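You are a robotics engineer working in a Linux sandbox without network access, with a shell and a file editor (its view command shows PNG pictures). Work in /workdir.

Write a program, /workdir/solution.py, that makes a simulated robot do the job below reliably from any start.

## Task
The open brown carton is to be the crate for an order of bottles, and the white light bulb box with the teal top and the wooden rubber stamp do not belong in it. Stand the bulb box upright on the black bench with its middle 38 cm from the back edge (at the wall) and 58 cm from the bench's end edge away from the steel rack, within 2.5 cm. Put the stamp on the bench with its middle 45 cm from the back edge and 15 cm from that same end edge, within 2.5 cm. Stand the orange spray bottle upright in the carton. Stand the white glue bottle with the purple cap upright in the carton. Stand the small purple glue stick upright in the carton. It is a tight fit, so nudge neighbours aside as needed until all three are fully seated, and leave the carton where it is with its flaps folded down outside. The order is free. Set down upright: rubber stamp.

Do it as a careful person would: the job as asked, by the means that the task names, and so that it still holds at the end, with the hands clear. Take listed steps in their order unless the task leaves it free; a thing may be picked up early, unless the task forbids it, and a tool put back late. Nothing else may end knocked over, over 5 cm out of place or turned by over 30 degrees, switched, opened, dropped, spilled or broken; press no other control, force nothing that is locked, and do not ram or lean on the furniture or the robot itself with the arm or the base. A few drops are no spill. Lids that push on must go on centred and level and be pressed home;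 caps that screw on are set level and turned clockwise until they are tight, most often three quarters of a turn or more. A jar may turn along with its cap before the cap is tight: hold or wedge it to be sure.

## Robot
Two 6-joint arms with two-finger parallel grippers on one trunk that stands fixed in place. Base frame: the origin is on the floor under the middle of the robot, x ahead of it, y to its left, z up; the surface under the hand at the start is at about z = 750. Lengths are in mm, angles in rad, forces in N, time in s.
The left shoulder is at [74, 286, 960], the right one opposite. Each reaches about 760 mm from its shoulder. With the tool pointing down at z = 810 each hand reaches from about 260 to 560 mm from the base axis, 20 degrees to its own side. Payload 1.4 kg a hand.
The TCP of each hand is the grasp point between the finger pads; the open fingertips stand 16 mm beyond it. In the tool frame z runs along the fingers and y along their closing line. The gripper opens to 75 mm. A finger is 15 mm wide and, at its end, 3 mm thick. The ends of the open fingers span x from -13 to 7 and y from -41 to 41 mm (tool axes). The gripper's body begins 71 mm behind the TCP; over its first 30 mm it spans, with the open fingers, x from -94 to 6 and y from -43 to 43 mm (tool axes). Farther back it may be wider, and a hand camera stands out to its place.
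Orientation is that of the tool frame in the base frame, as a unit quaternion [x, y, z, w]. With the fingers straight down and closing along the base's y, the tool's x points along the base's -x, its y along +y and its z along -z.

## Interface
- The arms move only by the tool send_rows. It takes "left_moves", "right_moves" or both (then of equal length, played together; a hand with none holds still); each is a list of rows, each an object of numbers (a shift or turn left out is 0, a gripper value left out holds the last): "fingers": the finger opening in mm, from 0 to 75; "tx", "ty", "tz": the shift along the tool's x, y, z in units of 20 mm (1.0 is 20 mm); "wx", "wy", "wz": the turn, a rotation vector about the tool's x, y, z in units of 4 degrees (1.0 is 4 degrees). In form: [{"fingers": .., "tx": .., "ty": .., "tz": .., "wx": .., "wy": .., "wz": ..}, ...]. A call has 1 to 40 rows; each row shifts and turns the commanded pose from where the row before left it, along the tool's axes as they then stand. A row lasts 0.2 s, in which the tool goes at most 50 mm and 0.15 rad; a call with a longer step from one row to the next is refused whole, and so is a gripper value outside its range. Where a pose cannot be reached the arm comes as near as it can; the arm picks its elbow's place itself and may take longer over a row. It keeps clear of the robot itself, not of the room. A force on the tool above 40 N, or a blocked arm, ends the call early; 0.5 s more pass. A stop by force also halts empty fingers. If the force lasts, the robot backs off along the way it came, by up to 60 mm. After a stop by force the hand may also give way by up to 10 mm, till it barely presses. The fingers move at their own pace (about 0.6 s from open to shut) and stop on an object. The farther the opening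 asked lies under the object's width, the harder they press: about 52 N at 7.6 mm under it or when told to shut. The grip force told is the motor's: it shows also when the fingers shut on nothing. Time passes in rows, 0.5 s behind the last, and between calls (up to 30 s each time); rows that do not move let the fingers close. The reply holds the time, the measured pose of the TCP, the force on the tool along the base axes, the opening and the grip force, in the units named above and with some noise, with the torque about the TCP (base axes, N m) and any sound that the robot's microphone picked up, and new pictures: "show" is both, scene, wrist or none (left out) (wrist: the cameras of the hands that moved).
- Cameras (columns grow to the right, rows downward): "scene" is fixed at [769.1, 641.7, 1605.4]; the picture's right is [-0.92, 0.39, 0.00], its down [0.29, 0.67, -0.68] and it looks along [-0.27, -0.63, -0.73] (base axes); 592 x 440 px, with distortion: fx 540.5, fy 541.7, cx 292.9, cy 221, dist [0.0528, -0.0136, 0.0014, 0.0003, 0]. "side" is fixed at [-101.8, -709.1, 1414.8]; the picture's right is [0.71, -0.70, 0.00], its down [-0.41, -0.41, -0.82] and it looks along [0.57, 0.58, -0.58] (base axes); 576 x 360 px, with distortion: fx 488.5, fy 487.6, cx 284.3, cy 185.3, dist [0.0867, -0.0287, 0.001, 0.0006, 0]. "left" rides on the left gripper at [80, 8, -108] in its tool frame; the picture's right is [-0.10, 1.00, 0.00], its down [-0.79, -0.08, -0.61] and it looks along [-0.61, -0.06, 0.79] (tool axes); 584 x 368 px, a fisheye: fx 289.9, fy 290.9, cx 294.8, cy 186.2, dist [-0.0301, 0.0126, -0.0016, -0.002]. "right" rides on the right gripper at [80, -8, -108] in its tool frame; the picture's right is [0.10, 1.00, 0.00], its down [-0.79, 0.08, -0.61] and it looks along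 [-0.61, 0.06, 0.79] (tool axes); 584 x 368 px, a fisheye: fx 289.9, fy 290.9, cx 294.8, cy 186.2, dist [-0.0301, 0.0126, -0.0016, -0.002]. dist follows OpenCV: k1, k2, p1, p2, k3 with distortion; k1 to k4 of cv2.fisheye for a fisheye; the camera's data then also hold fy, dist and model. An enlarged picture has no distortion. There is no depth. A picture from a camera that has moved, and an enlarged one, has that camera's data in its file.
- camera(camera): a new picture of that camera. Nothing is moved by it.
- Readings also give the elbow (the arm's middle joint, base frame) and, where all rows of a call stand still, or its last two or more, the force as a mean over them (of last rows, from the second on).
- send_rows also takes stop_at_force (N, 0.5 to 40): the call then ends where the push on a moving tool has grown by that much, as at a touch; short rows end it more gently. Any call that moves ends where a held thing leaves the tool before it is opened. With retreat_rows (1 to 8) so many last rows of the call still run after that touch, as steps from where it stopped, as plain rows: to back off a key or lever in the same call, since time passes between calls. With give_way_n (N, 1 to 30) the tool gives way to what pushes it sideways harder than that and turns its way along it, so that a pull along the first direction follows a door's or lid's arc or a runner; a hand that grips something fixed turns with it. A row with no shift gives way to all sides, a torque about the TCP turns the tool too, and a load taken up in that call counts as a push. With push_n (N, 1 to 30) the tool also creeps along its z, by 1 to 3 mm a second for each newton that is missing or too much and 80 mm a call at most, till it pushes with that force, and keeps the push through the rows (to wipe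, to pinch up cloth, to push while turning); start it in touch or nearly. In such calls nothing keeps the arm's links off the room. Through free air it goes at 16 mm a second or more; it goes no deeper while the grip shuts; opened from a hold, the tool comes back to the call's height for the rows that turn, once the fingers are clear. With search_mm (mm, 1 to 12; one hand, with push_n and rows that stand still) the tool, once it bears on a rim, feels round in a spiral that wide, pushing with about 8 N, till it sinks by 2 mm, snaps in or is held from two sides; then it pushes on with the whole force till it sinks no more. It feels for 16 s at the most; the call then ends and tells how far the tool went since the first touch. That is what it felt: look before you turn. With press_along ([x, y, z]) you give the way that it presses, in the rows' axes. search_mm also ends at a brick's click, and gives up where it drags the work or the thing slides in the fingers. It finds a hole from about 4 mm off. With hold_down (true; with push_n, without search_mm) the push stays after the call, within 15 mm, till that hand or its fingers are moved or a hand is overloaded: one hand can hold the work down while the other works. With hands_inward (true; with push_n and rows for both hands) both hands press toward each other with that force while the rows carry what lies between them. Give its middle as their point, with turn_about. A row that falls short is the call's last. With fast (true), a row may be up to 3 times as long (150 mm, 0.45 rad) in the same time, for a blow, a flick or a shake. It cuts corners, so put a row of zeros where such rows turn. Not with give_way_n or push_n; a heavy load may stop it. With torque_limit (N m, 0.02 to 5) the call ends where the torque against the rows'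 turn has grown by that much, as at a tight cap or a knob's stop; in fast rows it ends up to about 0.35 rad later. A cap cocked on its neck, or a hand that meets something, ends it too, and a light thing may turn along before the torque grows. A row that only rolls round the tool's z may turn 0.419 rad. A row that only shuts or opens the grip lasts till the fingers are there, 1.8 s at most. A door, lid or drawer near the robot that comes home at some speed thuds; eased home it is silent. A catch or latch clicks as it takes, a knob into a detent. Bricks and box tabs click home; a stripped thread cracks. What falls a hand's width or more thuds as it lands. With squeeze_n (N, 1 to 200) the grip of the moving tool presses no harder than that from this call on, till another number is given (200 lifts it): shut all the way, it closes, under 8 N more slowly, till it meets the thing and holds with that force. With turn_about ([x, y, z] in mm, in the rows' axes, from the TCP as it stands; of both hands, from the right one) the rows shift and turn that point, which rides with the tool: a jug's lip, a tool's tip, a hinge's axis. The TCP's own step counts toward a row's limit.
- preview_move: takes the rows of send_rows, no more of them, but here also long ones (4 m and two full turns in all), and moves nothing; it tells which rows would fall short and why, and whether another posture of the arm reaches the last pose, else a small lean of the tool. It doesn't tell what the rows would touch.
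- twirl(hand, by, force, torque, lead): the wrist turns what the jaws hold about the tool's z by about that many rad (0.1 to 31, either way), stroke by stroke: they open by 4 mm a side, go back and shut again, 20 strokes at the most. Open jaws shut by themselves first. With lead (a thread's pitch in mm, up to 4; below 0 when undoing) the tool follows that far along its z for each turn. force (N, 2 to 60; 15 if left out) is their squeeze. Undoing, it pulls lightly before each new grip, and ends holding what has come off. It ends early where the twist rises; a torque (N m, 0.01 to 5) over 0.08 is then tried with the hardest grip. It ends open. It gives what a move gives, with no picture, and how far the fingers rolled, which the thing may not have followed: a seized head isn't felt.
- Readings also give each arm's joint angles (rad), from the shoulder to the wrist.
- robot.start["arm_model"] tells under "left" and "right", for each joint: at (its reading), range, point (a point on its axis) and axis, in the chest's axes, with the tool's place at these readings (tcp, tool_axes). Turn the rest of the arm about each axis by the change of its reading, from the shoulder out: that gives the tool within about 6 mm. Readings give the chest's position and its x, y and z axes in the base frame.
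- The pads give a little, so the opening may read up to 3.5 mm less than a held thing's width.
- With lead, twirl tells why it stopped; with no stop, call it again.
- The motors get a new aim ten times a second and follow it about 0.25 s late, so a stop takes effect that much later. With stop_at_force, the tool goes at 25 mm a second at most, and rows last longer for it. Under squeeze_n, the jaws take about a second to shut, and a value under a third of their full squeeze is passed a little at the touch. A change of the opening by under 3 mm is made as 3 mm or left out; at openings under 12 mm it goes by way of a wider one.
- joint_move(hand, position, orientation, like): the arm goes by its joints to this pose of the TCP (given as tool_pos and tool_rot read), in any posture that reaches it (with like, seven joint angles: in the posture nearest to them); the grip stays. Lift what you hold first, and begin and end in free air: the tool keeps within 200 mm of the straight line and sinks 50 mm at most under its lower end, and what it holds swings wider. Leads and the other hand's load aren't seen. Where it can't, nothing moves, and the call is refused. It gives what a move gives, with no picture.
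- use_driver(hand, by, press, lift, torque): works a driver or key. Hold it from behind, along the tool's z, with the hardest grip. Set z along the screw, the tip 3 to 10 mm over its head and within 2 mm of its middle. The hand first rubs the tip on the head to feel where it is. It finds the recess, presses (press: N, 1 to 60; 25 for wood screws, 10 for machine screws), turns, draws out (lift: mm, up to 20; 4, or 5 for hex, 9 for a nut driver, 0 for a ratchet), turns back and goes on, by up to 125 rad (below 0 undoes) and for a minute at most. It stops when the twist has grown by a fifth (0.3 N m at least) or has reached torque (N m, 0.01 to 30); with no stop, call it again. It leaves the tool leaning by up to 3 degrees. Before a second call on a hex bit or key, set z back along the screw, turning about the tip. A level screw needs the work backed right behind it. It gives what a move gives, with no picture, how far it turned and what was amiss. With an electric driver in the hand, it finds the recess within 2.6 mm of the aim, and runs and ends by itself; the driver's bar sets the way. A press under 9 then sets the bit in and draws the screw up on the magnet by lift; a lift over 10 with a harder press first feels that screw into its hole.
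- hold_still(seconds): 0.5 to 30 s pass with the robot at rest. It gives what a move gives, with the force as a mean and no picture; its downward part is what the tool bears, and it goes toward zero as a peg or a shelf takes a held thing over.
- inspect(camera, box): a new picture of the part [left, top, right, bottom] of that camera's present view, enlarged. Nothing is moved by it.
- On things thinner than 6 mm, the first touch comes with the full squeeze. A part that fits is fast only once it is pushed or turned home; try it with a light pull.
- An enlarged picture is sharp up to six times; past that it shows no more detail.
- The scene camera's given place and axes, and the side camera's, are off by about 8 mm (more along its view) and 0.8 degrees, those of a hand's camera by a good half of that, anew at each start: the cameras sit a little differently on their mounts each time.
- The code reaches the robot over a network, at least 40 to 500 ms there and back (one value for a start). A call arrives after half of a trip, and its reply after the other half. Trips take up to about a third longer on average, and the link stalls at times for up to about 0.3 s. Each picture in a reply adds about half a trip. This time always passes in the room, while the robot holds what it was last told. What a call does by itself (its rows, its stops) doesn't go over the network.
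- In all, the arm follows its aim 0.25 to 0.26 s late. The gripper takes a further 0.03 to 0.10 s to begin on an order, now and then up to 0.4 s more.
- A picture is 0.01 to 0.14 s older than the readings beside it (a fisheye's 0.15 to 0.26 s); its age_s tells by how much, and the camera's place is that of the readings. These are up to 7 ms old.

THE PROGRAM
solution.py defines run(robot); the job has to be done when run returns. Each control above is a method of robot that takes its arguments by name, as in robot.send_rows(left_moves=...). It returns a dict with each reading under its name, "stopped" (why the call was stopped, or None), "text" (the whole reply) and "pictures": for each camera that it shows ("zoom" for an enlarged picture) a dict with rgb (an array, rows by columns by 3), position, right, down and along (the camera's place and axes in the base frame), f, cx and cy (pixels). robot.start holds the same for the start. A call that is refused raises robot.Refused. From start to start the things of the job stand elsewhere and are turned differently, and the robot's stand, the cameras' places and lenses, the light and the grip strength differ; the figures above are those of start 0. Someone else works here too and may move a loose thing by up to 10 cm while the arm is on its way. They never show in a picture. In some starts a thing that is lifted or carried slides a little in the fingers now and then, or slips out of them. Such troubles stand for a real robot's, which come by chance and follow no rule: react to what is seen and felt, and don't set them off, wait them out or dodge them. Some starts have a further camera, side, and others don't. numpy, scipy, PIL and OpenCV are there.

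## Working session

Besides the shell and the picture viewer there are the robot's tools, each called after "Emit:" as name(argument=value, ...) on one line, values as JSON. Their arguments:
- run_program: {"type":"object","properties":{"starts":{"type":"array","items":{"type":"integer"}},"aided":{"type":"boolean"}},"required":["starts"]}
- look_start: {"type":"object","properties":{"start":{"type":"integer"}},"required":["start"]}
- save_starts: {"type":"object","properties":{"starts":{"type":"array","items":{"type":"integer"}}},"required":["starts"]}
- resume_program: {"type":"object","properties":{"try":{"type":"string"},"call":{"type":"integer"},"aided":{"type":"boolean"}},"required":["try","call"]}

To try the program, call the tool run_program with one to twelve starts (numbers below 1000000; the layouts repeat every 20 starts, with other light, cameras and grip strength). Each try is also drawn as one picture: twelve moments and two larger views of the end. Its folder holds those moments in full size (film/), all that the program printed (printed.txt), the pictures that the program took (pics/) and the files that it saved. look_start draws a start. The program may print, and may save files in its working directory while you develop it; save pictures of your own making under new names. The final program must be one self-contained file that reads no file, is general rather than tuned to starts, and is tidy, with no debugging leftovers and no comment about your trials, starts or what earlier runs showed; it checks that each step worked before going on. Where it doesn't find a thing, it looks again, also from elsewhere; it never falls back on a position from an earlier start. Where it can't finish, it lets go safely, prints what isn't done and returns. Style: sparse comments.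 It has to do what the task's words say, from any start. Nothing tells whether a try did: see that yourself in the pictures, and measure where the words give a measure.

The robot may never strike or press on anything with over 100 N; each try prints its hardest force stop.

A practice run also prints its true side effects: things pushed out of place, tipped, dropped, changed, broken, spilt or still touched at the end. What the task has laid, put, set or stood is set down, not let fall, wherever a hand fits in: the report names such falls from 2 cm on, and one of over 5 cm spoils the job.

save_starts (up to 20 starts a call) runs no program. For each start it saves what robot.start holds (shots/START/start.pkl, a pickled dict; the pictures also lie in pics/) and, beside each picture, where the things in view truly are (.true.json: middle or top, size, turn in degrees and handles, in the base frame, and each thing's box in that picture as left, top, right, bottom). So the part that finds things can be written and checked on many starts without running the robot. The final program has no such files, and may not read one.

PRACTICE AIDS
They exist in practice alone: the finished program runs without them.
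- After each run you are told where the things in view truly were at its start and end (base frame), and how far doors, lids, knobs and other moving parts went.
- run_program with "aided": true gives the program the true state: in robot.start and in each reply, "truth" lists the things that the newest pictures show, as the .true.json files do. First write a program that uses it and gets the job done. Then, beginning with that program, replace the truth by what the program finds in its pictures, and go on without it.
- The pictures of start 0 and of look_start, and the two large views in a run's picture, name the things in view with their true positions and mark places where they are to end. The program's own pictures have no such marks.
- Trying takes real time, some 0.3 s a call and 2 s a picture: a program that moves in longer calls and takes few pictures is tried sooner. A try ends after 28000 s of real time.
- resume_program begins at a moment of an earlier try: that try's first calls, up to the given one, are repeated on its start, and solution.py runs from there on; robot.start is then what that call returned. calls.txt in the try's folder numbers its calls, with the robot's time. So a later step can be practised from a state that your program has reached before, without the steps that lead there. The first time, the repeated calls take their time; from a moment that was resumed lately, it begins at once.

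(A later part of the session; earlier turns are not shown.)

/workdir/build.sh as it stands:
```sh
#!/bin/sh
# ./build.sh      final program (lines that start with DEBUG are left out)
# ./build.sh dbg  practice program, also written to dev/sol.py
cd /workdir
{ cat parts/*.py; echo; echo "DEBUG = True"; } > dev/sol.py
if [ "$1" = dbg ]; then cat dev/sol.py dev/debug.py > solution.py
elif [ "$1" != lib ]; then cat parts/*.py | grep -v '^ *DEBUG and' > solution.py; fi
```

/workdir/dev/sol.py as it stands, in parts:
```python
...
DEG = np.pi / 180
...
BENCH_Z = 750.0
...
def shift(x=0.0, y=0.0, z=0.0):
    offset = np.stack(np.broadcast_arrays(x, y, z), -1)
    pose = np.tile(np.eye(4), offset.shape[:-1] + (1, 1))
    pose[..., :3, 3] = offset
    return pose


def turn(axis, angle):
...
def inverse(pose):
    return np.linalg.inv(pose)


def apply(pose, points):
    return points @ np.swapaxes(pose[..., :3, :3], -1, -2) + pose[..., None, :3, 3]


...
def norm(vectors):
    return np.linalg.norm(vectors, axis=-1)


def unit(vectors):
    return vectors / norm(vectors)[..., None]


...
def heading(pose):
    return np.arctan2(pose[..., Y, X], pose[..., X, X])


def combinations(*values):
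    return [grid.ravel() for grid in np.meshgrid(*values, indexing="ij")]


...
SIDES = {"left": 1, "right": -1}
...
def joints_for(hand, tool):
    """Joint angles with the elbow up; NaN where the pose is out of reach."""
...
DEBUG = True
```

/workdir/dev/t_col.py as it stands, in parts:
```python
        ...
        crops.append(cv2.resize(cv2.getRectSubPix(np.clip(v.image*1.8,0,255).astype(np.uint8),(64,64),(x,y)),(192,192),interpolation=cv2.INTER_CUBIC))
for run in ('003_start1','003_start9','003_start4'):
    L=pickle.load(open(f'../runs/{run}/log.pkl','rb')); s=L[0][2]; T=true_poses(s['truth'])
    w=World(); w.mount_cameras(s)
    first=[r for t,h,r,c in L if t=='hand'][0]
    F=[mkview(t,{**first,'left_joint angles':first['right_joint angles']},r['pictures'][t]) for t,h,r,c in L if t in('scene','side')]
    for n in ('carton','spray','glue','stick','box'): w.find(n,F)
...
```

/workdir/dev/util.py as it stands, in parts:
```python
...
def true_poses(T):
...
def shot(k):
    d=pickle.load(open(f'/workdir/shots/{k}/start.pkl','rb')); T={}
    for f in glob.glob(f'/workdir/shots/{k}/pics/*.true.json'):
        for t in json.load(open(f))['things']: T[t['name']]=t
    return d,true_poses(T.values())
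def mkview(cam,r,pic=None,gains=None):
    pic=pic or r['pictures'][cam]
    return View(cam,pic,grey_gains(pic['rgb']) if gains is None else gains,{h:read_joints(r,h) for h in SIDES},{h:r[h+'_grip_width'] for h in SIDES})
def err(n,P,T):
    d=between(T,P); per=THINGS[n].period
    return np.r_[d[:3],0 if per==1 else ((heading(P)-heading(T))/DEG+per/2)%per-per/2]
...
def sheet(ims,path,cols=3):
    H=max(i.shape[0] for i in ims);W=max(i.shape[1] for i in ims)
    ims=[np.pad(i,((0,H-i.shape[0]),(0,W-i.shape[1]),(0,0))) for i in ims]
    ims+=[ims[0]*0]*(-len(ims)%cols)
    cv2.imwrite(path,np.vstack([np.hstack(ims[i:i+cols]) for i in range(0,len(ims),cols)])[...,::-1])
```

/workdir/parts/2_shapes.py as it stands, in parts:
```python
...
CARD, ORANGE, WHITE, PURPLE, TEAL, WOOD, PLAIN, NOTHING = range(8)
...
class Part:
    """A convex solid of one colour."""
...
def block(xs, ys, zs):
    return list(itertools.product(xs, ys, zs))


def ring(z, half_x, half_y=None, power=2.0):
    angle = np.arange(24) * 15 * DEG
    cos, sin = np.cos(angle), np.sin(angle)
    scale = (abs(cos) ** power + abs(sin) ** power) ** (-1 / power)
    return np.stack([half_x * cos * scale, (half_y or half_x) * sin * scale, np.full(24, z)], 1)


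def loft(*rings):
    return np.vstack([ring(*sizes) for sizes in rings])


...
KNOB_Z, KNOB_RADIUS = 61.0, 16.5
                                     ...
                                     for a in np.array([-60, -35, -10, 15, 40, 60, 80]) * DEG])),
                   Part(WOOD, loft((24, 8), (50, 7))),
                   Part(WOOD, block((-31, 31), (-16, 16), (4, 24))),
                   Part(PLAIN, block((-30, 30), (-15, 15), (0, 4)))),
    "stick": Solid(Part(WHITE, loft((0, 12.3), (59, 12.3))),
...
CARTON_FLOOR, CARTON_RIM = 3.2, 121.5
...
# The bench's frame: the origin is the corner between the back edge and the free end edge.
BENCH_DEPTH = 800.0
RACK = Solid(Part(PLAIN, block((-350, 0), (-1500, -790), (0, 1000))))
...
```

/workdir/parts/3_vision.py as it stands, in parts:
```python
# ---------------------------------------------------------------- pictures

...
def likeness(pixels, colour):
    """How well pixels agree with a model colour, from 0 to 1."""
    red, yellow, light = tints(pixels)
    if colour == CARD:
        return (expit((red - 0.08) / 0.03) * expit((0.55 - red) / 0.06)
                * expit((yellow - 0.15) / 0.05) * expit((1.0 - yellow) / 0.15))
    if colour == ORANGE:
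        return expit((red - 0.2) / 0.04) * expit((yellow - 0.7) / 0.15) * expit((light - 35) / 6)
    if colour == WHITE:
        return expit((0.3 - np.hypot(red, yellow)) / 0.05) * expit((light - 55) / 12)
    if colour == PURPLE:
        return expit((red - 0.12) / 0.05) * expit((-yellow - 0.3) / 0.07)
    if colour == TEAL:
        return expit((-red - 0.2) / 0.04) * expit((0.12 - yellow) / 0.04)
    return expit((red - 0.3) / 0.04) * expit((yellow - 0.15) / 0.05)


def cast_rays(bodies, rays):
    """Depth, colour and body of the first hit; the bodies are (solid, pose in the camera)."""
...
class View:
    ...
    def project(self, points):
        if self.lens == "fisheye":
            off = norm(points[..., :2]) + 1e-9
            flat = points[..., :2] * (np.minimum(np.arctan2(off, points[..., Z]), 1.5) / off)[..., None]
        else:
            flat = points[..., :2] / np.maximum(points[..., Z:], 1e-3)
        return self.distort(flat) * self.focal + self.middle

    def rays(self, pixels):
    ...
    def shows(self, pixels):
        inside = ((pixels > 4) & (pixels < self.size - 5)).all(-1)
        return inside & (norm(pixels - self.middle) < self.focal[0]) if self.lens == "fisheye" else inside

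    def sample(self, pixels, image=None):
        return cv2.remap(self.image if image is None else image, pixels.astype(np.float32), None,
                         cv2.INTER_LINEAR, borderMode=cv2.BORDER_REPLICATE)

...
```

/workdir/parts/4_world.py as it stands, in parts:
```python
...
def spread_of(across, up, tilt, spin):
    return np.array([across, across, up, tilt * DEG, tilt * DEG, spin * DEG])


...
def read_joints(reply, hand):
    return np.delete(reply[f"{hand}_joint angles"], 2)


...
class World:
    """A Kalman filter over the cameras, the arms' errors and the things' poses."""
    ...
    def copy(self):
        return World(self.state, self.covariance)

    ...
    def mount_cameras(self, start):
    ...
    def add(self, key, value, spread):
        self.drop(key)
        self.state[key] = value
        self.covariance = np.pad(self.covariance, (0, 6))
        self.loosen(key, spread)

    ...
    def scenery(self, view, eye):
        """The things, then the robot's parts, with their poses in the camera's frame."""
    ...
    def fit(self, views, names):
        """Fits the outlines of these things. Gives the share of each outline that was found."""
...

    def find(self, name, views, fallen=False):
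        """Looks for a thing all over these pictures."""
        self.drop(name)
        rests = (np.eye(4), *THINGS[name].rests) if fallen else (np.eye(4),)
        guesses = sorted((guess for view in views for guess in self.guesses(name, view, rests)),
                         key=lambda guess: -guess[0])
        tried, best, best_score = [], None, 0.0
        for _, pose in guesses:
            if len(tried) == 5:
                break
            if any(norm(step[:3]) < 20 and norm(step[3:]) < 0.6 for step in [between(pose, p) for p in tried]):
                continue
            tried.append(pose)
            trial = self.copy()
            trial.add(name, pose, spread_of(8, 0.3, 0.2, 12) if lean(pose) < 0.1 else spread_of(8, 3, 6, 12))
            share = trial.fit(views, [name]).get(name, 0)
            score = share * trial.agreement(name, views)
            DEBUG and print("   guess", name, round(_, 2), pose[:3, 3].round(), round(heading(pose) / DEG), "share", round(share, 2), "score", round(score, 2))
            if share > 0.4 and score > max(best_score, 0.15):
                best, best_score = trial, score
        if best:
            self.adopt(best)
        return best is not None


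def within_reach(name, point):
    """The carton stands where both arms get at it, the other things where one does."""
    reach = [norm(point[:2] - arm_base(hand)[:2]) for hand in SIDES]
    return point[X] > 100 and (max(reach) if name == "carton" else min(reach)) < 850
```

View /workdir/dev/t.png

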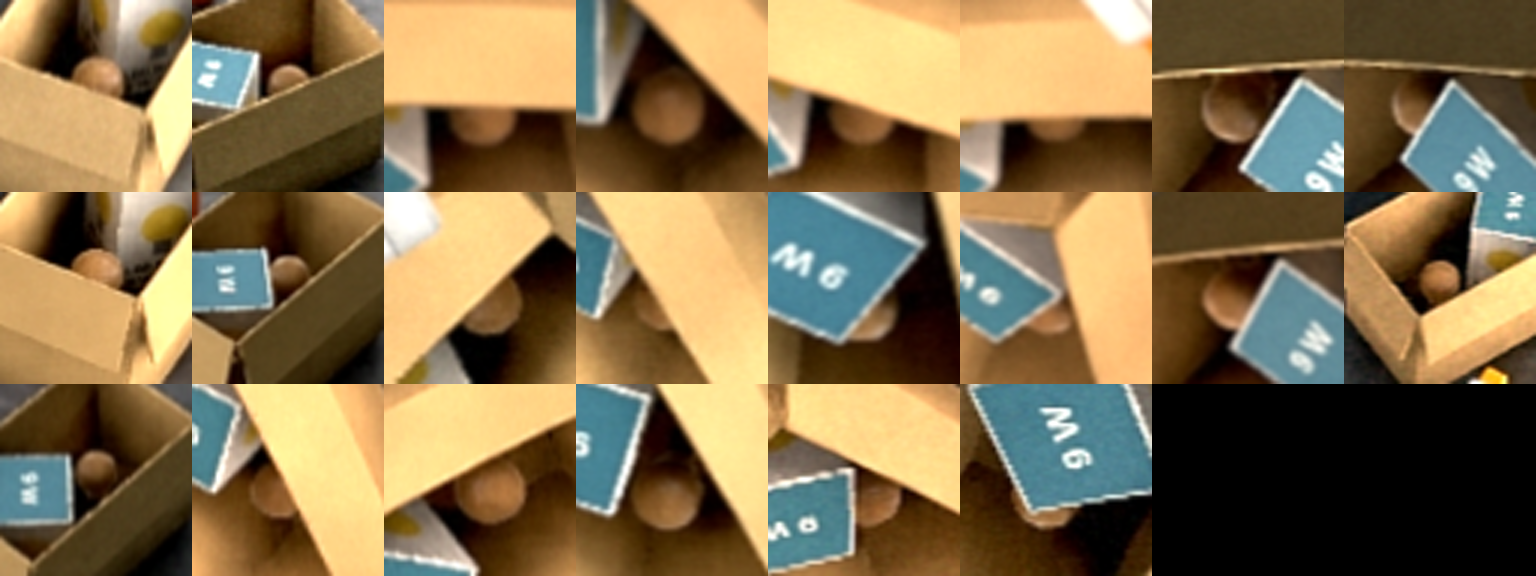

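```bash
cd /workdir; python3 - <<'E'
s=open('parts/3_vision.py').read()
s=s.replace("    return expit((red - 0.3) / 0.04) * expit((yellow - 0.15) / 0.05)\n",
"    return (expit((red - 0.2) / 0.03) * expit((0.6 - red) / 0.05)\n            * expit((yellow - 0.2) / 0.05) * expit((0.95 - yellow) / 0.08))\n")
open('parts/3_vision.py','w').write(s)
s=open('parts/2_shapes.py').read()
s=s.replace('''Part(WOOD, loft((24, 8), (50, 7))),
                   Part(WOOD, block((-31, 31), (-16, 16), (4, 24))),
                   Part(PLAIN, block((-30, 30), (-15, 15), (0, 4)))),''','''Part(PLAIN, loft((24, 8), (50, 7))),
                   Part(PLAIN, block((-31, 31), (-16, 16), (0, 24)))),''')
open('parts/2_shapes.py','w').write(s)
s=open('parts/4_world.py').read()
s=s.replace('''    def find(self, name, views, fallen=False):''','''    def knob_guesses(self, views):
        """Scored poses in the carton at which a light ball stands out against the dark."""
        poses = self.state["carton"] @ shift(*combinations(np.arange(-69, 70, 3), np.arange(-33, 34, 3)), CARTON_FLOOR)
        circle, total, count = ring(0, 1)[:, :2], 0, 12
        for view in views:
            eye = self.eye(view)
            centres = apply(inverse(eye), poses[:, :3, 3] + [0, 0, KNOB_Z])
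            radii = (KNOB_RADIUS * view.focal[0] / norm(centres))[:, None, None]
            rings = np.stack([view.project(centres)[:, None] + k * radii * circle for k in (0.7, 1.25)])
            depth = cast_rays(self.scenery(view, eye), view.rays(rings.reshape(-1, 2)))[0].reshape(rings.shape[:3])
            seen = (view.shows(rings) & (depth > norm(centres)[:, None])).all(0)
            inner, outer = map(view.sample, rings)
            rise = np.clip(np.log((inner.mean(-1) + 6) / (outer.mean(-1) + 6)) / 0.4, -0.5, 1)
            total, count = total + (seen * rise * likeness(inner, WOOD)).sum(1), count + seen.sum(1)
        return [(score, pose) for score, pose in zip(total / count, poses) if score > 0.25]

    def find(self, name, views, fallen=False):''')
open('parts/4_world.py','w').write(s)
E
./build.sh lib; cd dev; cat > t_knob.py <<'E'
from util import *
sol.DEBUG=False
for run in ('003_start1','003_start9','003_start4'):
    L=pickle.load(open(f'../runs/{run}/log.pkl','rb')); s=L[0][2]; T=true_poses(s['truth'])
    w=World(); w.mount_cameras(s)
    first=[r for t,h,r,c in L if t=='hand'][0]
    F=[mkview(t,{**first,'left_joint angles':first['right_joint angles']},r['pictures'][t]) for t,h,r,c in L if t in('scene','side')]
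    for n in ('carton','spray','glue','stick','box'): w.find(n,F)
    H=[mkview(h,r) for t,h,r,c in L if t=='hand']
    for v in H: w.fit([v],list(w.things))
    G=T['carton']@inverse(w.state['carton'])
    if abs(heading(G))>2: G=T['carton']@turn(Z,np.pi)@inverse(w.state['carton'])
    for tag,V in (('fixed',F),('scene',F[:1]),('l3',H[:3]),('l3',H[3:6]),('r3',H[9:12]),('mix',F[:1]+H[7:8]+H[16:17])):
        t0=time.time(); g=sorted(w.knob_guesses(V),key=lambda a:-a[0])
        if not g: print(run,tag,'none'); continue
        far=[a for a in g if norm(a[1][:2,3]-g[0][1][:2,3])>15]
        t=w.copy(); t.add('stamp',g[0][1],spread_of(3,.3,.2,12)); sh=t.fit(V,['stamp'])
        print(run,tag,round(g[0][0],2),err('stamp',G@g[0][1],T['stamp'])[:2],'second',far and round(far[0][0],2),'fit',err('stamp',G@t.state['stamp'],T['stamp'])[:2],{k:round(float(a),2) for k,a in sh.items()},round(time.time()-t0,1))
E
export OMP_NUM_THREADS=1; python3 t_knob.py
```

```text
003_start1 fixed 0.58 [ 2.33 -1.91] second 0.33 fit [ 1.71 -0.73] {'stamp': 1.0} 0.2
003_start1 scene 0.46 [ 2.33 -1.91] second 0.33 fit [ 1.71 -0.54] {'stamp': 1.0} 0.1
003_start1 l3 0.77 [4.46 0.21] second 0.34 fit [2.07 0.63] {'stamp': 0.91} 0.4
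003_start1 l3 0.69 [4.46 4.46] second 0.3 fit [2.28 2.05] {'stamp': 0.82} 0.4
003_start1 r3 0.53 [6.58 2.33] second 0.32 fit [3.29 0.8 ] {'stamp': 0.8} 0.3
003_start1 mix 0.66 [ 2.33 -1.91] second 0.33 fit [ 1.59 -0.74] {'stamp': 0.98} 0.3
003_start9 fixed 0.54 [-1.91 -1.91] second 0.36 fit [-0.48 -0.69] {'stamp': 0.96} 0.2
003_start9 scene 0.47 [ 2.33 -6.15] second 0.36 fit [ 1.67 -2.44] {'stamp': 1.0} 0.1
003_start9 l3 0.56 [4.46 0.21] second 0.29 fit [ 2.38 -0.03] {'stamp': 0.93} 0.3
003_start9 l3 0.47 [4.46 4.46] second [] fit [2.37 2.84] {'stamp': 0.76} 0.3
003_start9 r3 0.58 [4.46 4.46] second 0.31 fit [2.88 1.43] {'stamp': 0.99} 0.4
003_start9 mix 0.61 [2.33 2.33] second 0.33 fit [1.47 1.24] {'stamp': 0.87} 0.3
003_start4 fixed 0.64 [4.46 4.46] second 0.42 fit [2.2  1.57] {'stamp': 0.67} 0.2
003_start4 scene 0.6 [ 0.21 -4.03] second 0.33 fit [ 0.21 -4.03] {} 0.1
003_start4 l3 0.51 [ 2.33 -1.91] second 0.28 fit [ 0.76 -1.21] {'stamp': 0.93} 0.3
003_start4 l3 0.7 [4.46 0.21] second [] fit [2.49 0.45] {'stamp': 0.97} 0.3
003_start4 r3 0.56 [4.46 0.21] second [] fit [ 1.96 -0.53] {'stamp': 1.0} 0.3
003_start4 mix 0.62 [4.46 4.46] second 0.32 fit [2.02 2.04] {'stamp': 0.7} 0.3
```

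```bash
cd /workdir; python3 - <<'E'
s=open('parts/4_world.py').read()
s=s.replace('''

def within_reach(''','''
    def edge_map(self, views, axis, across, along):
        """How clearly the dark bench top ends at each of these places, going along a base axis."""
        total = count = 0
        for view in views:
            eye = self.eye(view)
            grid = np.meshgrid(across, along)
            height = BENCH_Z - BENCH_THICKNESS * expit((eye[axis, 3] - grid[0]) / 20)
            points = apply(inverse(eye), np.stack([grid[axis], grid[1 - axis], height], -1))
            pixels = view.project(points)
            hidden = cast_rays(self.scenery(view, eye), unit(points.reshape(-1, 3)))[1] >= 0
            seen = view.shows(pixels) & ~hidden.reshape(height.shape) & (norm(points) < 1500)
            seen = cv2.erode(seen.astype(np.uint8), np.ones((3, 13), np.uint8))
            light = view.sample(pixels).mean(-1)
            rise = cv2.filter2D(light, -1, np.array([[-1, -1, -1, 0, 1, 1, 1]]) / 3)
            total = total + seen * np.tanh(1.5 * rise / (cv2.blur(light, (21, 1)) + 10))
            count = count + seen
        return total / (count + 0.5)

    def find_bench(self, views):
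        """The frame at the corner between the back edge and the end edge away from the rack."""
        x, y = self.state["carton"][:2, 3]
        yaws = np.arange(-12, 12.1, 0.25) * DEG

        def lines(axis, across, along, middle):
            clarity = self.edge_map(views, axis, across, along)
            slopes = np.tan(yaws) * (1 if axis == Y else -1)
            columns = np.arange(len(across)) + np.rint(np.outer(slopes, along - middle) / 3).astype(int)[..., None]
            sums = clarity[np.arange(len(along))[:, None], np.clip(columns, 0, len(across) - 1)].sum(1)
            return sums.max(1), across[sums.argmax(1)]

        back_score, back = lines(X, np.arange(x + 200, x + 800, 3), np.arange(y - 400, y + 400, 10), y)
        end_score, end = lines(Y, np.arange(y + 120, y + 750, 3), np.arange(x - 250, x + 400, 10), x)
        best = np.argmax(back_score + end_score)
        DEBUG and print("   bench", back[best] - x, end[best] - y, round(yaws[best] / DEG, 2), "scores", back_score[best].round(1), end_score[best].round(1))
        if min(back_score[best], end_score[best]) < 5:
            return None
        return (shift(x, y, BENCH_Z) @ turn(Z, yaws[best])
                @ shift(*np.array([back[best] - x, end[best] - y]) * np.cos(yaws[best])))


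def within_reach(''')
open('parts/4_world.py','w').write(s)
s=open('parts/2_shapes.py').read()
s=s.replace("BENCH_DEPTH = 800.0","BENCH_DEPTH, BENCH_THICKNESS = 800.0, 25.0")
open('parts/2_shapes.py','w').write(s)
E
./build.sh lib; cd dev; cat > t_bench.py <<'E'
from util import *
def rep(w,V):
    sol.DEBUG=False; B=w.find_bench(V); c=w.state['carton'][:3,3]
    if B is None: return 'none'
    return str((B@shift(-380,-580))[:2,3]-c[:2]-[190,-180])+str((B@shift(-450,-150))[:2,3]-c[:2]-[120,250])
sol.DEBUG=False
for k in range(20):
    d,T=shot(k); w=World(); w.mount_cameras(d)
    V=[mkview(c,d) for c in ('scene','side')]
    for n in ('carton','spray','glue','stick','box'): w.find(n,V)
    w.fit(V,list(w.things))
    print(k,rep(w,V[:1]),'|',rep(w,V[1:]),'|',rep(w,V))
for run in ('003_start1','003_start9','003_start4'):
    L=pickle.load(open(f'../runs/{run}/log.pkl','rb')); s=L[0][2]; T=true_poses(s['truth'])
    w=World(); w.mount_cameras(s)
    first=[r for t,h,r,c in L if t=='hand'][0]
    F=[mkview(t,{**first,'left_joint angles':first['right_joint angles']},r['pictures'][t]) for t,h,r,c in L if t in('scene','side')]
    for n in ('carton','spray','glue','stick','box'): w.find(n,F)
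    H=[mkview(h,r) for t,h,r,c in L if t=='hand']
    for v in H: w.fit([v],list(w.things))
    w.fit(F,list(w.things)); t0=time.time()
    print(run,rep(w,F[:1]),rep(w,H[:9]),rep(w,H[9:]),rep(w,F[:1]+H[::2]),time.time()-t0)
E
export OMP_NUM_THREADS=1; python3 t_bench.py
```

```text
0 none | none | none
1 none | none | none
2 none | none | none
3 none | none | none
4 none | none | none
5 none | none | none
6 none | none | none
7 none | none | none
8 none | none | none
9 none | none | none
10 none | none | none
11 none | none | none
12 none | none | none
13 none | none | none
14 none | none | none
15 none | none | none
16 none | none | none
17 none | none | none
18 none | none | none
19 none | none | none
003_start1 none none none none 0.845634937286377
003_start9 none none none none 0.868950605392456
003_start4 none none none none 0.8700885772705078
```

```bash
cd /workdir/dev; cat > t_b2.py <<'E'
from util import *
ims=[]
for k in (0,1,2,5,10,13,17,18):
    sol.DEBUG=False
    d,T=shot(k); w=World(); w.mount_cameras(d)
    V=[mkview(c,d) for c in ('scene',)]
    for n in ('carton','spray','glue','stick','box'): w.find(n,V)
    sol.DEBUG=True; w.find_bench(V); x,y=w.state['carton'][:2,3]
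    a=w.edge_map(V,X,np.arange(x+200,x+800,3),np.arange(y-400,y+400,10)); b=w.edge_map(V,Y,np.arange(y+120,y+720,3),np.arange(x-250,x+400,10))
    im=np.clip(128+400*np.vstack([a[:,:200],b[:,:200]]),0,255).astype(np.uint8); im=cv2.cvtColor(cv2.resize(im,None,fx=1.5,fy=2),cv2.COLOR_GRAY2RGB)
    im[:160:6,int(370/2)]=(255,0,0); im[160::6,int(280/2)]=(255,0,0); ims.append(im)
sheet(ims,'t.png',4)
E
python3 t_b2.py
```

```text
   bench 199.99999999999994 120.0 -12.0 scores 0.0 0.0
   bench 199.99999999999994 120.0 -12.0 scores 0.0 0.0
   bench 199.99999999999994 119.99999999999999 -12.0 scores 0.0 0.0
   bench 200.0 120.0 -12.0 scores 0.0 0.0
   bench 200.0 120.0 -12.0 scores 0.0 0.0
   bench 199.99999999999994 120.0 -12.0 scores 0.0 0.0
   bench 199.99999999999994 120.0 -12.0 scores 0.0 0.0
   bench 200.0 120.0 -12.0 scores 0.0 0.0
```

View /workdir/dev/t.png

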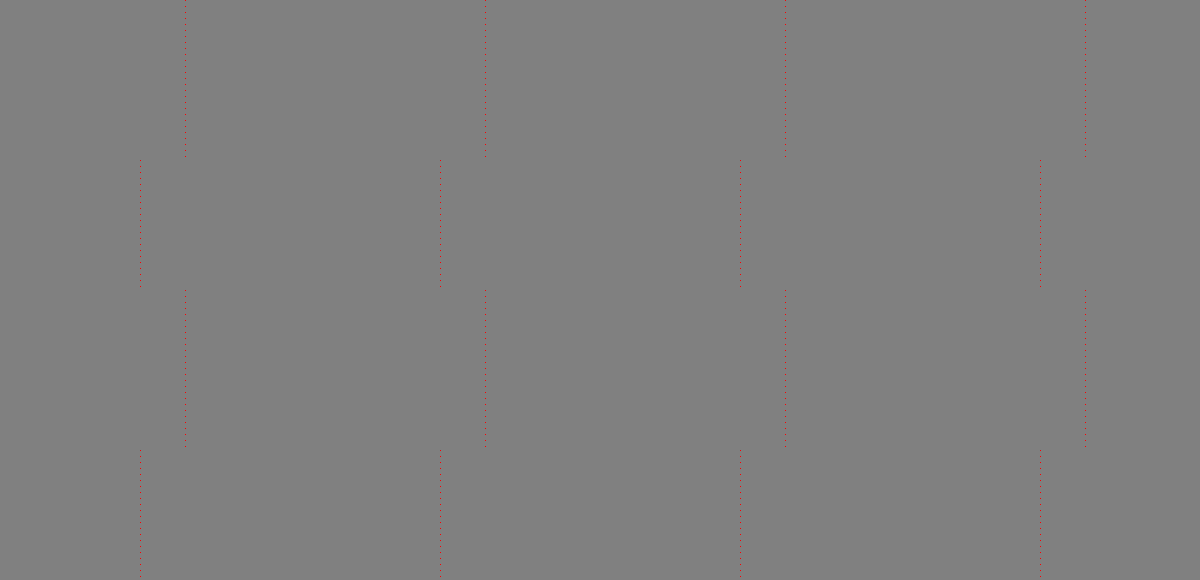

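```bash
cd /workdir; sed -i 's/unit(points.reshape(-1, 3)))\[1\] >= 0/unit(points.reshape(-1, 3)))[1] != NOTHING/' parts/4_world.py; ./build.sh lib; cd dev; export OMP_NUM_THREADS=1; python3 t_bench.py; python3 t_b2.py
```

```text
0 [   3.17 -265.46][  10.68 -264.3 ] | none | [   3.17 -265.46][  10.68 -264.3 ]
1 [  12.96 -270.12][  11.08 -270.43] | [-206.4    -2.27][-225.09   -5.73] | [12.57 18.21][16.33 18.8 ]
2 [11. -1.][11. -1.] | [12.5   6.75][8.75 6.12] | [21.47  4.34][10.24  2.36]
3 none | none | none
4 none | [-7.88 12.4 ][ 9.06 14.81] | [14.76  3.33][5.4 1.7]
5 [-2.85 -0.1 ][8.43 1.59] | [15.47  9.77][11.72  9.14] | [15.5   6.77][11.75  6.14]
6 [9.42 0.24][13.17  0.83] | [23.54  1.19][-0.72 -3.47] | [11.  2.][11.  2.]
7 [10.19 -4.88][12.07 -4.58] | none | [10.19 -4.88][12.07 -4.58]
8 [ 0.93 -2.3 ][10.33 -0.88] | none | [ 0.93 -2.3 ][10.33 -0.88]
9 [  11. -271.][  11. -271.] | [12.31  4.28][-6.38  0.82] | [11. 11.][11. 11.]
10 none | none | none
11 [12.58 -2.25][ 8.83 -2.88] | none | [12.58 -2.25][ 8.83 -2.88]
12 [   9.06 -262.87][  10.94 -262.57] | none | [   9.06 -262.87][  10.94 -262.57]
13 none | none | none
14 [12.58 -2.25][ 8.83 -2.88] | none | [12.58 -2.25][ 8.83 -2.88]
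15 [  12.92 -261.12][  11.05 -261.43] | none | [  12.92 -261.12][  11.05 -261.43]
16 [ 0.15 -0.18][11.43  1.51] | none | [ 0.15 -0.18][11.43  1.51]
17 none | [11. -1.][11. -1.] | [12.55  0.75][8.8  0.12]
18 [ 6.58 -2.31][ 2.83 -2.93] | none | [ 4.15 53.3 ][-3.34 52.01]
19 none | [9.4  7.02][-1.83  5.04] | [9.5  6.72][5.75 6.09]
003_start1 [  11. -268.][  11. -268.] [-10.74  10.21][-8.87 10.51] [-5.5   6.59][-9.25  5.96] [-10.74  10.21][-8.87 10.51] 0.7792901992797852
003_start9 [  11. -271.][  11. -271.] [-4.77  7.38][-10.4    6.42] [-3.29  5.94][-12.66   4.31] [-4.77  7.38][-10.4    6.42] 0.8426735401153564
003_start4 none [-4.73  4.38][-10.36   3.42] [-5.53  9.59][-9.28  8.96] [-8.45 15.39][-4.7  15.99] 0.770247220993042
   bench 578.0 138.0 -0.75 scores 37.7 5.6
   bench 581.0 126.0 1.25 scores 39.6 6.5
   bench 578.0 399.0 0.0 scores 22.0 18.3
   bench 569.0 402.00000000000006 -1.5 scores 17.4 12.8
   bench 344.0 387.0 5.0 scores 3.5 11.6
   bench 578.0 408.0 -3.25 scores 8.8 3.6
   bench 340.99999999999994 414.00000000000006 -8.75 scores 31.9 4.7
   bench 575.0000000000001 132.0 1.25 scores 22.3 5.8
```

View /workdir/dev/t.png

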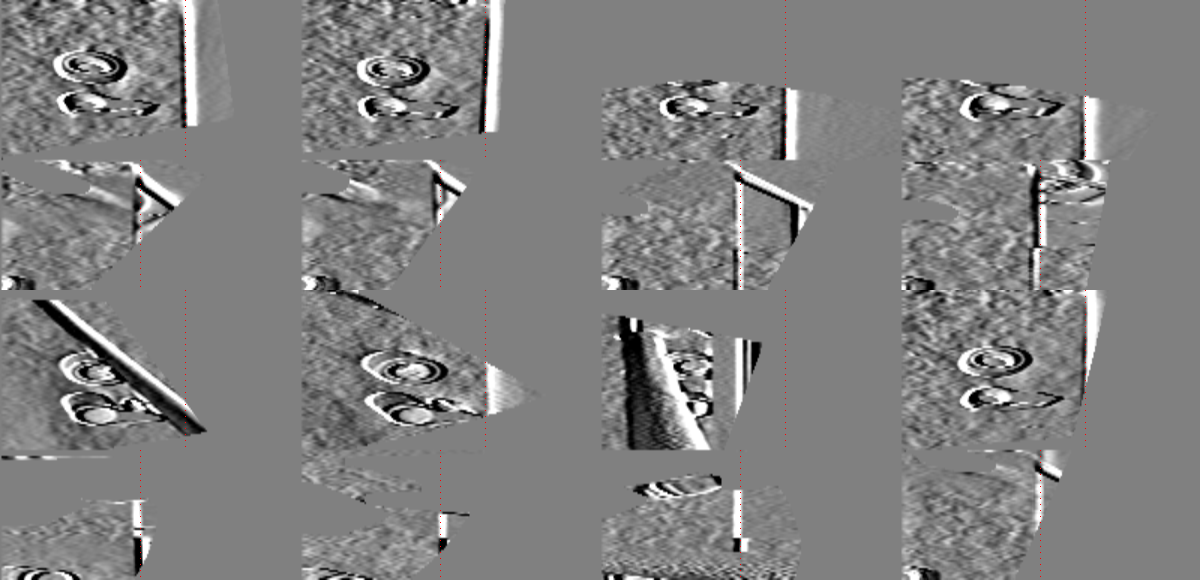

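```bash
cd /workdir/dev; cat > t_fr.py <<'E'
from util import *
from armerr import tau
for run in ('003_start1','003_start9','003_start4'):
    L=pickle.load(open(f'../runs/{run}/log.pkl','rb'))
    for hand in SIDES:
        D=[(r,c) for t,h,r,c in L if t=='hand' and h==hand]
        C=[]
        for r,(p,R) in D:
            P=np.eye(4);P[:3,:3]=R;P[:3,3]=p; C.append(joints_for(hand,P))
        C=np.array(C); Q=np.array([read_joints(r,hand) for r,c in D]); E=(C-Q)[1:]/DEG; S=np.sign(C[1:]-Q[:-1]); big=abs(C[1:]-Q[:-1])>2*DEG
        out=[]
        for j in range(6):
            m=big[:,j]; A=np.c_[np.ones(m.sum()),S[m,j]]; x=np.linalg.lstsq(A,E[m,j],rcond=None)[0]
            out.append('%5.2f %4.2f (%.2f)'%(*x,(A@x-E[m,j]).std()))
        print(run,hand[0],' | '.join(out))
E
python3 t_fr.py; cat p_fric.py; cut -c1-170 ../runs/006_start19/printed.txt | head -48
```

```text
003_start1 l -0.09 0.27 (0.11) |  0.14 0.50 (0.11) | -0.35 0.60 (0.08) |  0.23 0.46 (0.16) |  0.06 0.45 (0.05) | -0.08 0.31 (0.11)
003_start1 r -0.02 0.28 (0.10) |  0.06 0.53 (0.19) |  0.13 0.68 (0.39) | -0.31 0.52 (0.26) | -0.15 0.46 (0.23) |  0.03 0.36 (0.16)
003_start9 l -0.07 0.31 (0.08) | -0.09 0.65 (0.20) |  0.04 0.61 (0.28) |  0.02 0.31 (0.13) | -0.07 0.40 (0.16) | -0.11 0.40 (0.11)
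003_start9 r -0.10 0.28 (0.14) |  0.10 0.60 (0.22) |  0.03 0.60 (0.29) | -0.04 0.31 (0.29) | -0.09 0.40 (0.12) | -0.18 0.36 (0.24)
003_start4 l -0.13 0.15 (0.12) |  0.14 0.54 (0.36) | -0.04 0.44 (0.56) | -0.15 0.36 (0.26) | -0.18 0.35 (0.12) | -0.24 0.27 (0.11)
003_start4 r  0.07 0.31 (0.27) | -0.14 0.44 (0.13) |  0.46 0.36 (0.35) | -0.35 0.29 (0.34) |  0.11 0.49 (0.21) |  0.15 0.50 (0.26)
def run(robot):
    np.set_printoptions(precision=2,suppress=True,linewidth=170)
    s=robot.start; T={t['name']:t for t in s['truth']}
    A={h:Arm(robot,h) for h in SIDE}
    for h,a in A.items():
        az=np.degrees(np.arctan2(a.p[1]-300*SIDE[h],a.p[0]-60))
        a.move(a.p+[0,0,30],rz(np.radians(az))@ry(-0.2)@rz(-np.radians(az))@a.R)
        a.move(a.p+[0,0,80],rz(np.radians(az))@ry(-0.4)@rz(-np.radians(az))@a.R)
        a.jmove([330,330*SIDE[h],1150],orient(0,52))
    a=A['left']; h='left'
    def show(tag,r): print(tag,'dq',np.degrees(q6(r,h)-ik(h,a.p,a.R)),'dp',pose(r,h)[0]-a.p,'F',r[h+'_wrist_force'],r[h+'_grip_width'],r[h+'_grasp_force'],r['stopped'])
    def steps():
        q0=ik(h,a.p,a.R); qm=q6(a.last,h)
        for d in (0,.25,.5,.75,1,1.5,2,1.75,1.5,1.25,1,.5,0,0):
            r=a.play([fk(h,q0+np.radians(d))]); print(d,np.degrees(q6(r,h)-q0))
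    show('arrive',a.jmove([520,200,1060],orient(-10,50)))
    show('hold',robot.hold_still(seconds=3))
    steps()
    t=T['small spray bottle']; y=np.radians(t['yaw']); g=np.array(t['centre'])+[8.3*np.cos(y),8.3*np.sin(y),0]; g[2]=960
    R=orient((t['yaw']+90)%180-90,45)
    show('pre',a.jmove(g+[0,0,80],R)); show('at',a.move(g,step=15,show='wrist'))
    show('shut',a.play([(a.p,a.R)]*4,fingers=0,show='both'))
    for dz in (5,5,5,5,10,30,60): show(f'up{dz}',a.move(a.p+[0,0,dz],step=15))
    r=robot.hold_still(seconds=2); show('hold',r); print(r['text'])
    r=a.play([(a.p,a.R)],show='both'); print([t for t in r['truth'] if t['name']=='small spray bottle'],pose(r,h)[0])
    steps()
    for dz in (60,30,10,5,5,5,5,5): show(f'down{dz}',a.move(a.p-[0,0,dz],step=15))
    show('open',a.play([(a.p,a.R)]*3,fingers=60,show='both'))
    show('up',a.move(a.p+[0,0,80],show='both'))
arrive dq [-0.09 -0.86  0.58  0.54 -0.18 -0.07] dp [-4.8  1.1  1.1] F [-4.6, 1.1, -2.1] 75.0 0.1 None
hold dq [-0.09 -0.86  0.58  0.54 -0.18 -0.07] dp [-4.7  1.   1.3] F [-4.8, 0.8, -2.0] 75.0 0.0 None
0 [-0.09 -0.86  0.58  0.54 -0.18 -0.07]
0.25 [ 0.31 -0.4   0.46  0.54  0.39  0.45]
0.5 [ 0.42 -0.4   0.69  0.36  0.28  0.45]
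0.75 [0.71 0.12 0.69 0.76 0.79 0.96]
1 [0.94 0.23 0.81 0.76 0.79 0.96]
1.5 [1.63 0.75 1.26 1.28 1.71 1.36]
2 [1.91 1.44 1.61 1.85 2.   2.05]
1.75 [1.86 1.44 1.61 1.85 2.   1.94]
1.5 [1.63 1.44 1.61 1.85 1.71 1.65]
1.25 [1.63 1.44 1.61 1.45 1.71 1.65]
1 [1.34 1.32 1.49 1.17 1.31 1.13]
0.5 [0.94 1.21 0.4  0.76 1.02 0.68]
0 [0.42 0.81 0.29 0.48 0.62 0.16]
0 [0.42 0.81 0.29 0.48 0.62 0.16]
pre dq [ 0.01  0.04 -0.4  -0.52 -0.19 -0.54] dp [ 3.15 -0.1   3.4 ] F [2.7, -0.1, 1.4] 75.0 0.1 None
at dq [-0.05 -0.62 -0.54  0.51 -0.19 -0.25] dp [0.65 0.1  6.8 ] F [0.8, -0.5, 2.0] 75.0 0.0 None
shut dq [-0.16 -0.51 -0.43  0.34  0.15 -0.71] dp [0.15 2.   6.  ] F [-1.5, 0.2, 2.2] 23.8 59.3 None
up5 dq [-0.16 -0.27  0.34 -0.6   0.15 -0.71] dp [0.15 2.4  1.3 ] F [-0.1, -0.7, -0.4] 23.8 58.8 None
up5 dq [-0.05 -0.06  0.84 -0.51  0.15 -0.65] dp [-2.25  1.4  -3.4 ] F [-3.3, -0.5, -4.3] 23.8 59.0 None
up5 dq [-0.05  0.14  1.19 -0.31  0.15 -0.54] dp [-4.25  1.2  -8.  ] F [-3.4, -0.7, -3.7] 23.8 58.8 None
up5 dq [-0.05  0.31  1.44  0.58  0.04 -0.31] dp [ -7.95   0.3  -12.3 ] F [-3.9, 0.6, -4.1] 23.8 59.9 None
up10 dq [-0.05  0.48  1.97  1.89 -0.19 -0.31] dp [-15.25  -0.7  -21.5 ] F [-4.5, 0.3, -7.0] 23.8 59.3 None
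up30 dq [ 0.01  0.94  2.03  2.46 -0.08 -0.14] dp [-15.35  -1.7  -25.1 ] F [-3.0, 1.0, -7.3] 23.8 58.9 None
up60 dq [-0.05  0.54  2.41  2.2  -0.08 -0.14] dp [-13.35  -0.8  -24.9 ] F [-4.1, -0.3, -8.8] 23.8 59.0 None
hold dq [-0.05  0.54  2.41  2.2  -0.08 -0.14] dp [-13.25  -0.8  -24.8 ] F [-4.4, -0.7, -7.9] 23.8 59.0 None
t: 45.6
left_tool_pos: [495.9, 356.5, 1055.2]
left_tool_rot: [-0.15, 0.928, 0.066, 0.335]
left_wrist_force: [-4.4, -0.7, -7.9]
left_mean force: [-4.64, -0.14, -8.03]
left_moment: [0.12, -0.19, -0.02]
left_grip_width: 23.8
left_grasp_force: 59.0
left_joint angles: [-0.08, 0.211, 0.0, 1.398, 0.853, 1.747, 0.178]
left_elbow: [135.2, 306.0, 1218.0]
right_tool_pos: [328.7, -331.1, 1148.5]
right_tool_rot: [0.002, 0.901, 0.0, 0.434]
right_wrist_force: [0.9, 0.7, 0.5]
right_mean force: [0.41, 0.55, 0.23]
right_moment: [0.01, 0.02, -0.02]
right_grip_width: 75.0
right_grasp_force: 0.1
right_joint angles: [-0.185, -0.473, 0.0, 1.705, 1.018, 1.426, -0.113]
right_elbow: [-39.1, -281.0, 1194.8]
chest position: [0.1, 0.0, 959.9]
chest axes: [[1.0, 0.0, -0.0001], [0.0, 1.0, -0.0001], [0.0001, 0.0001, 1.0]]
```

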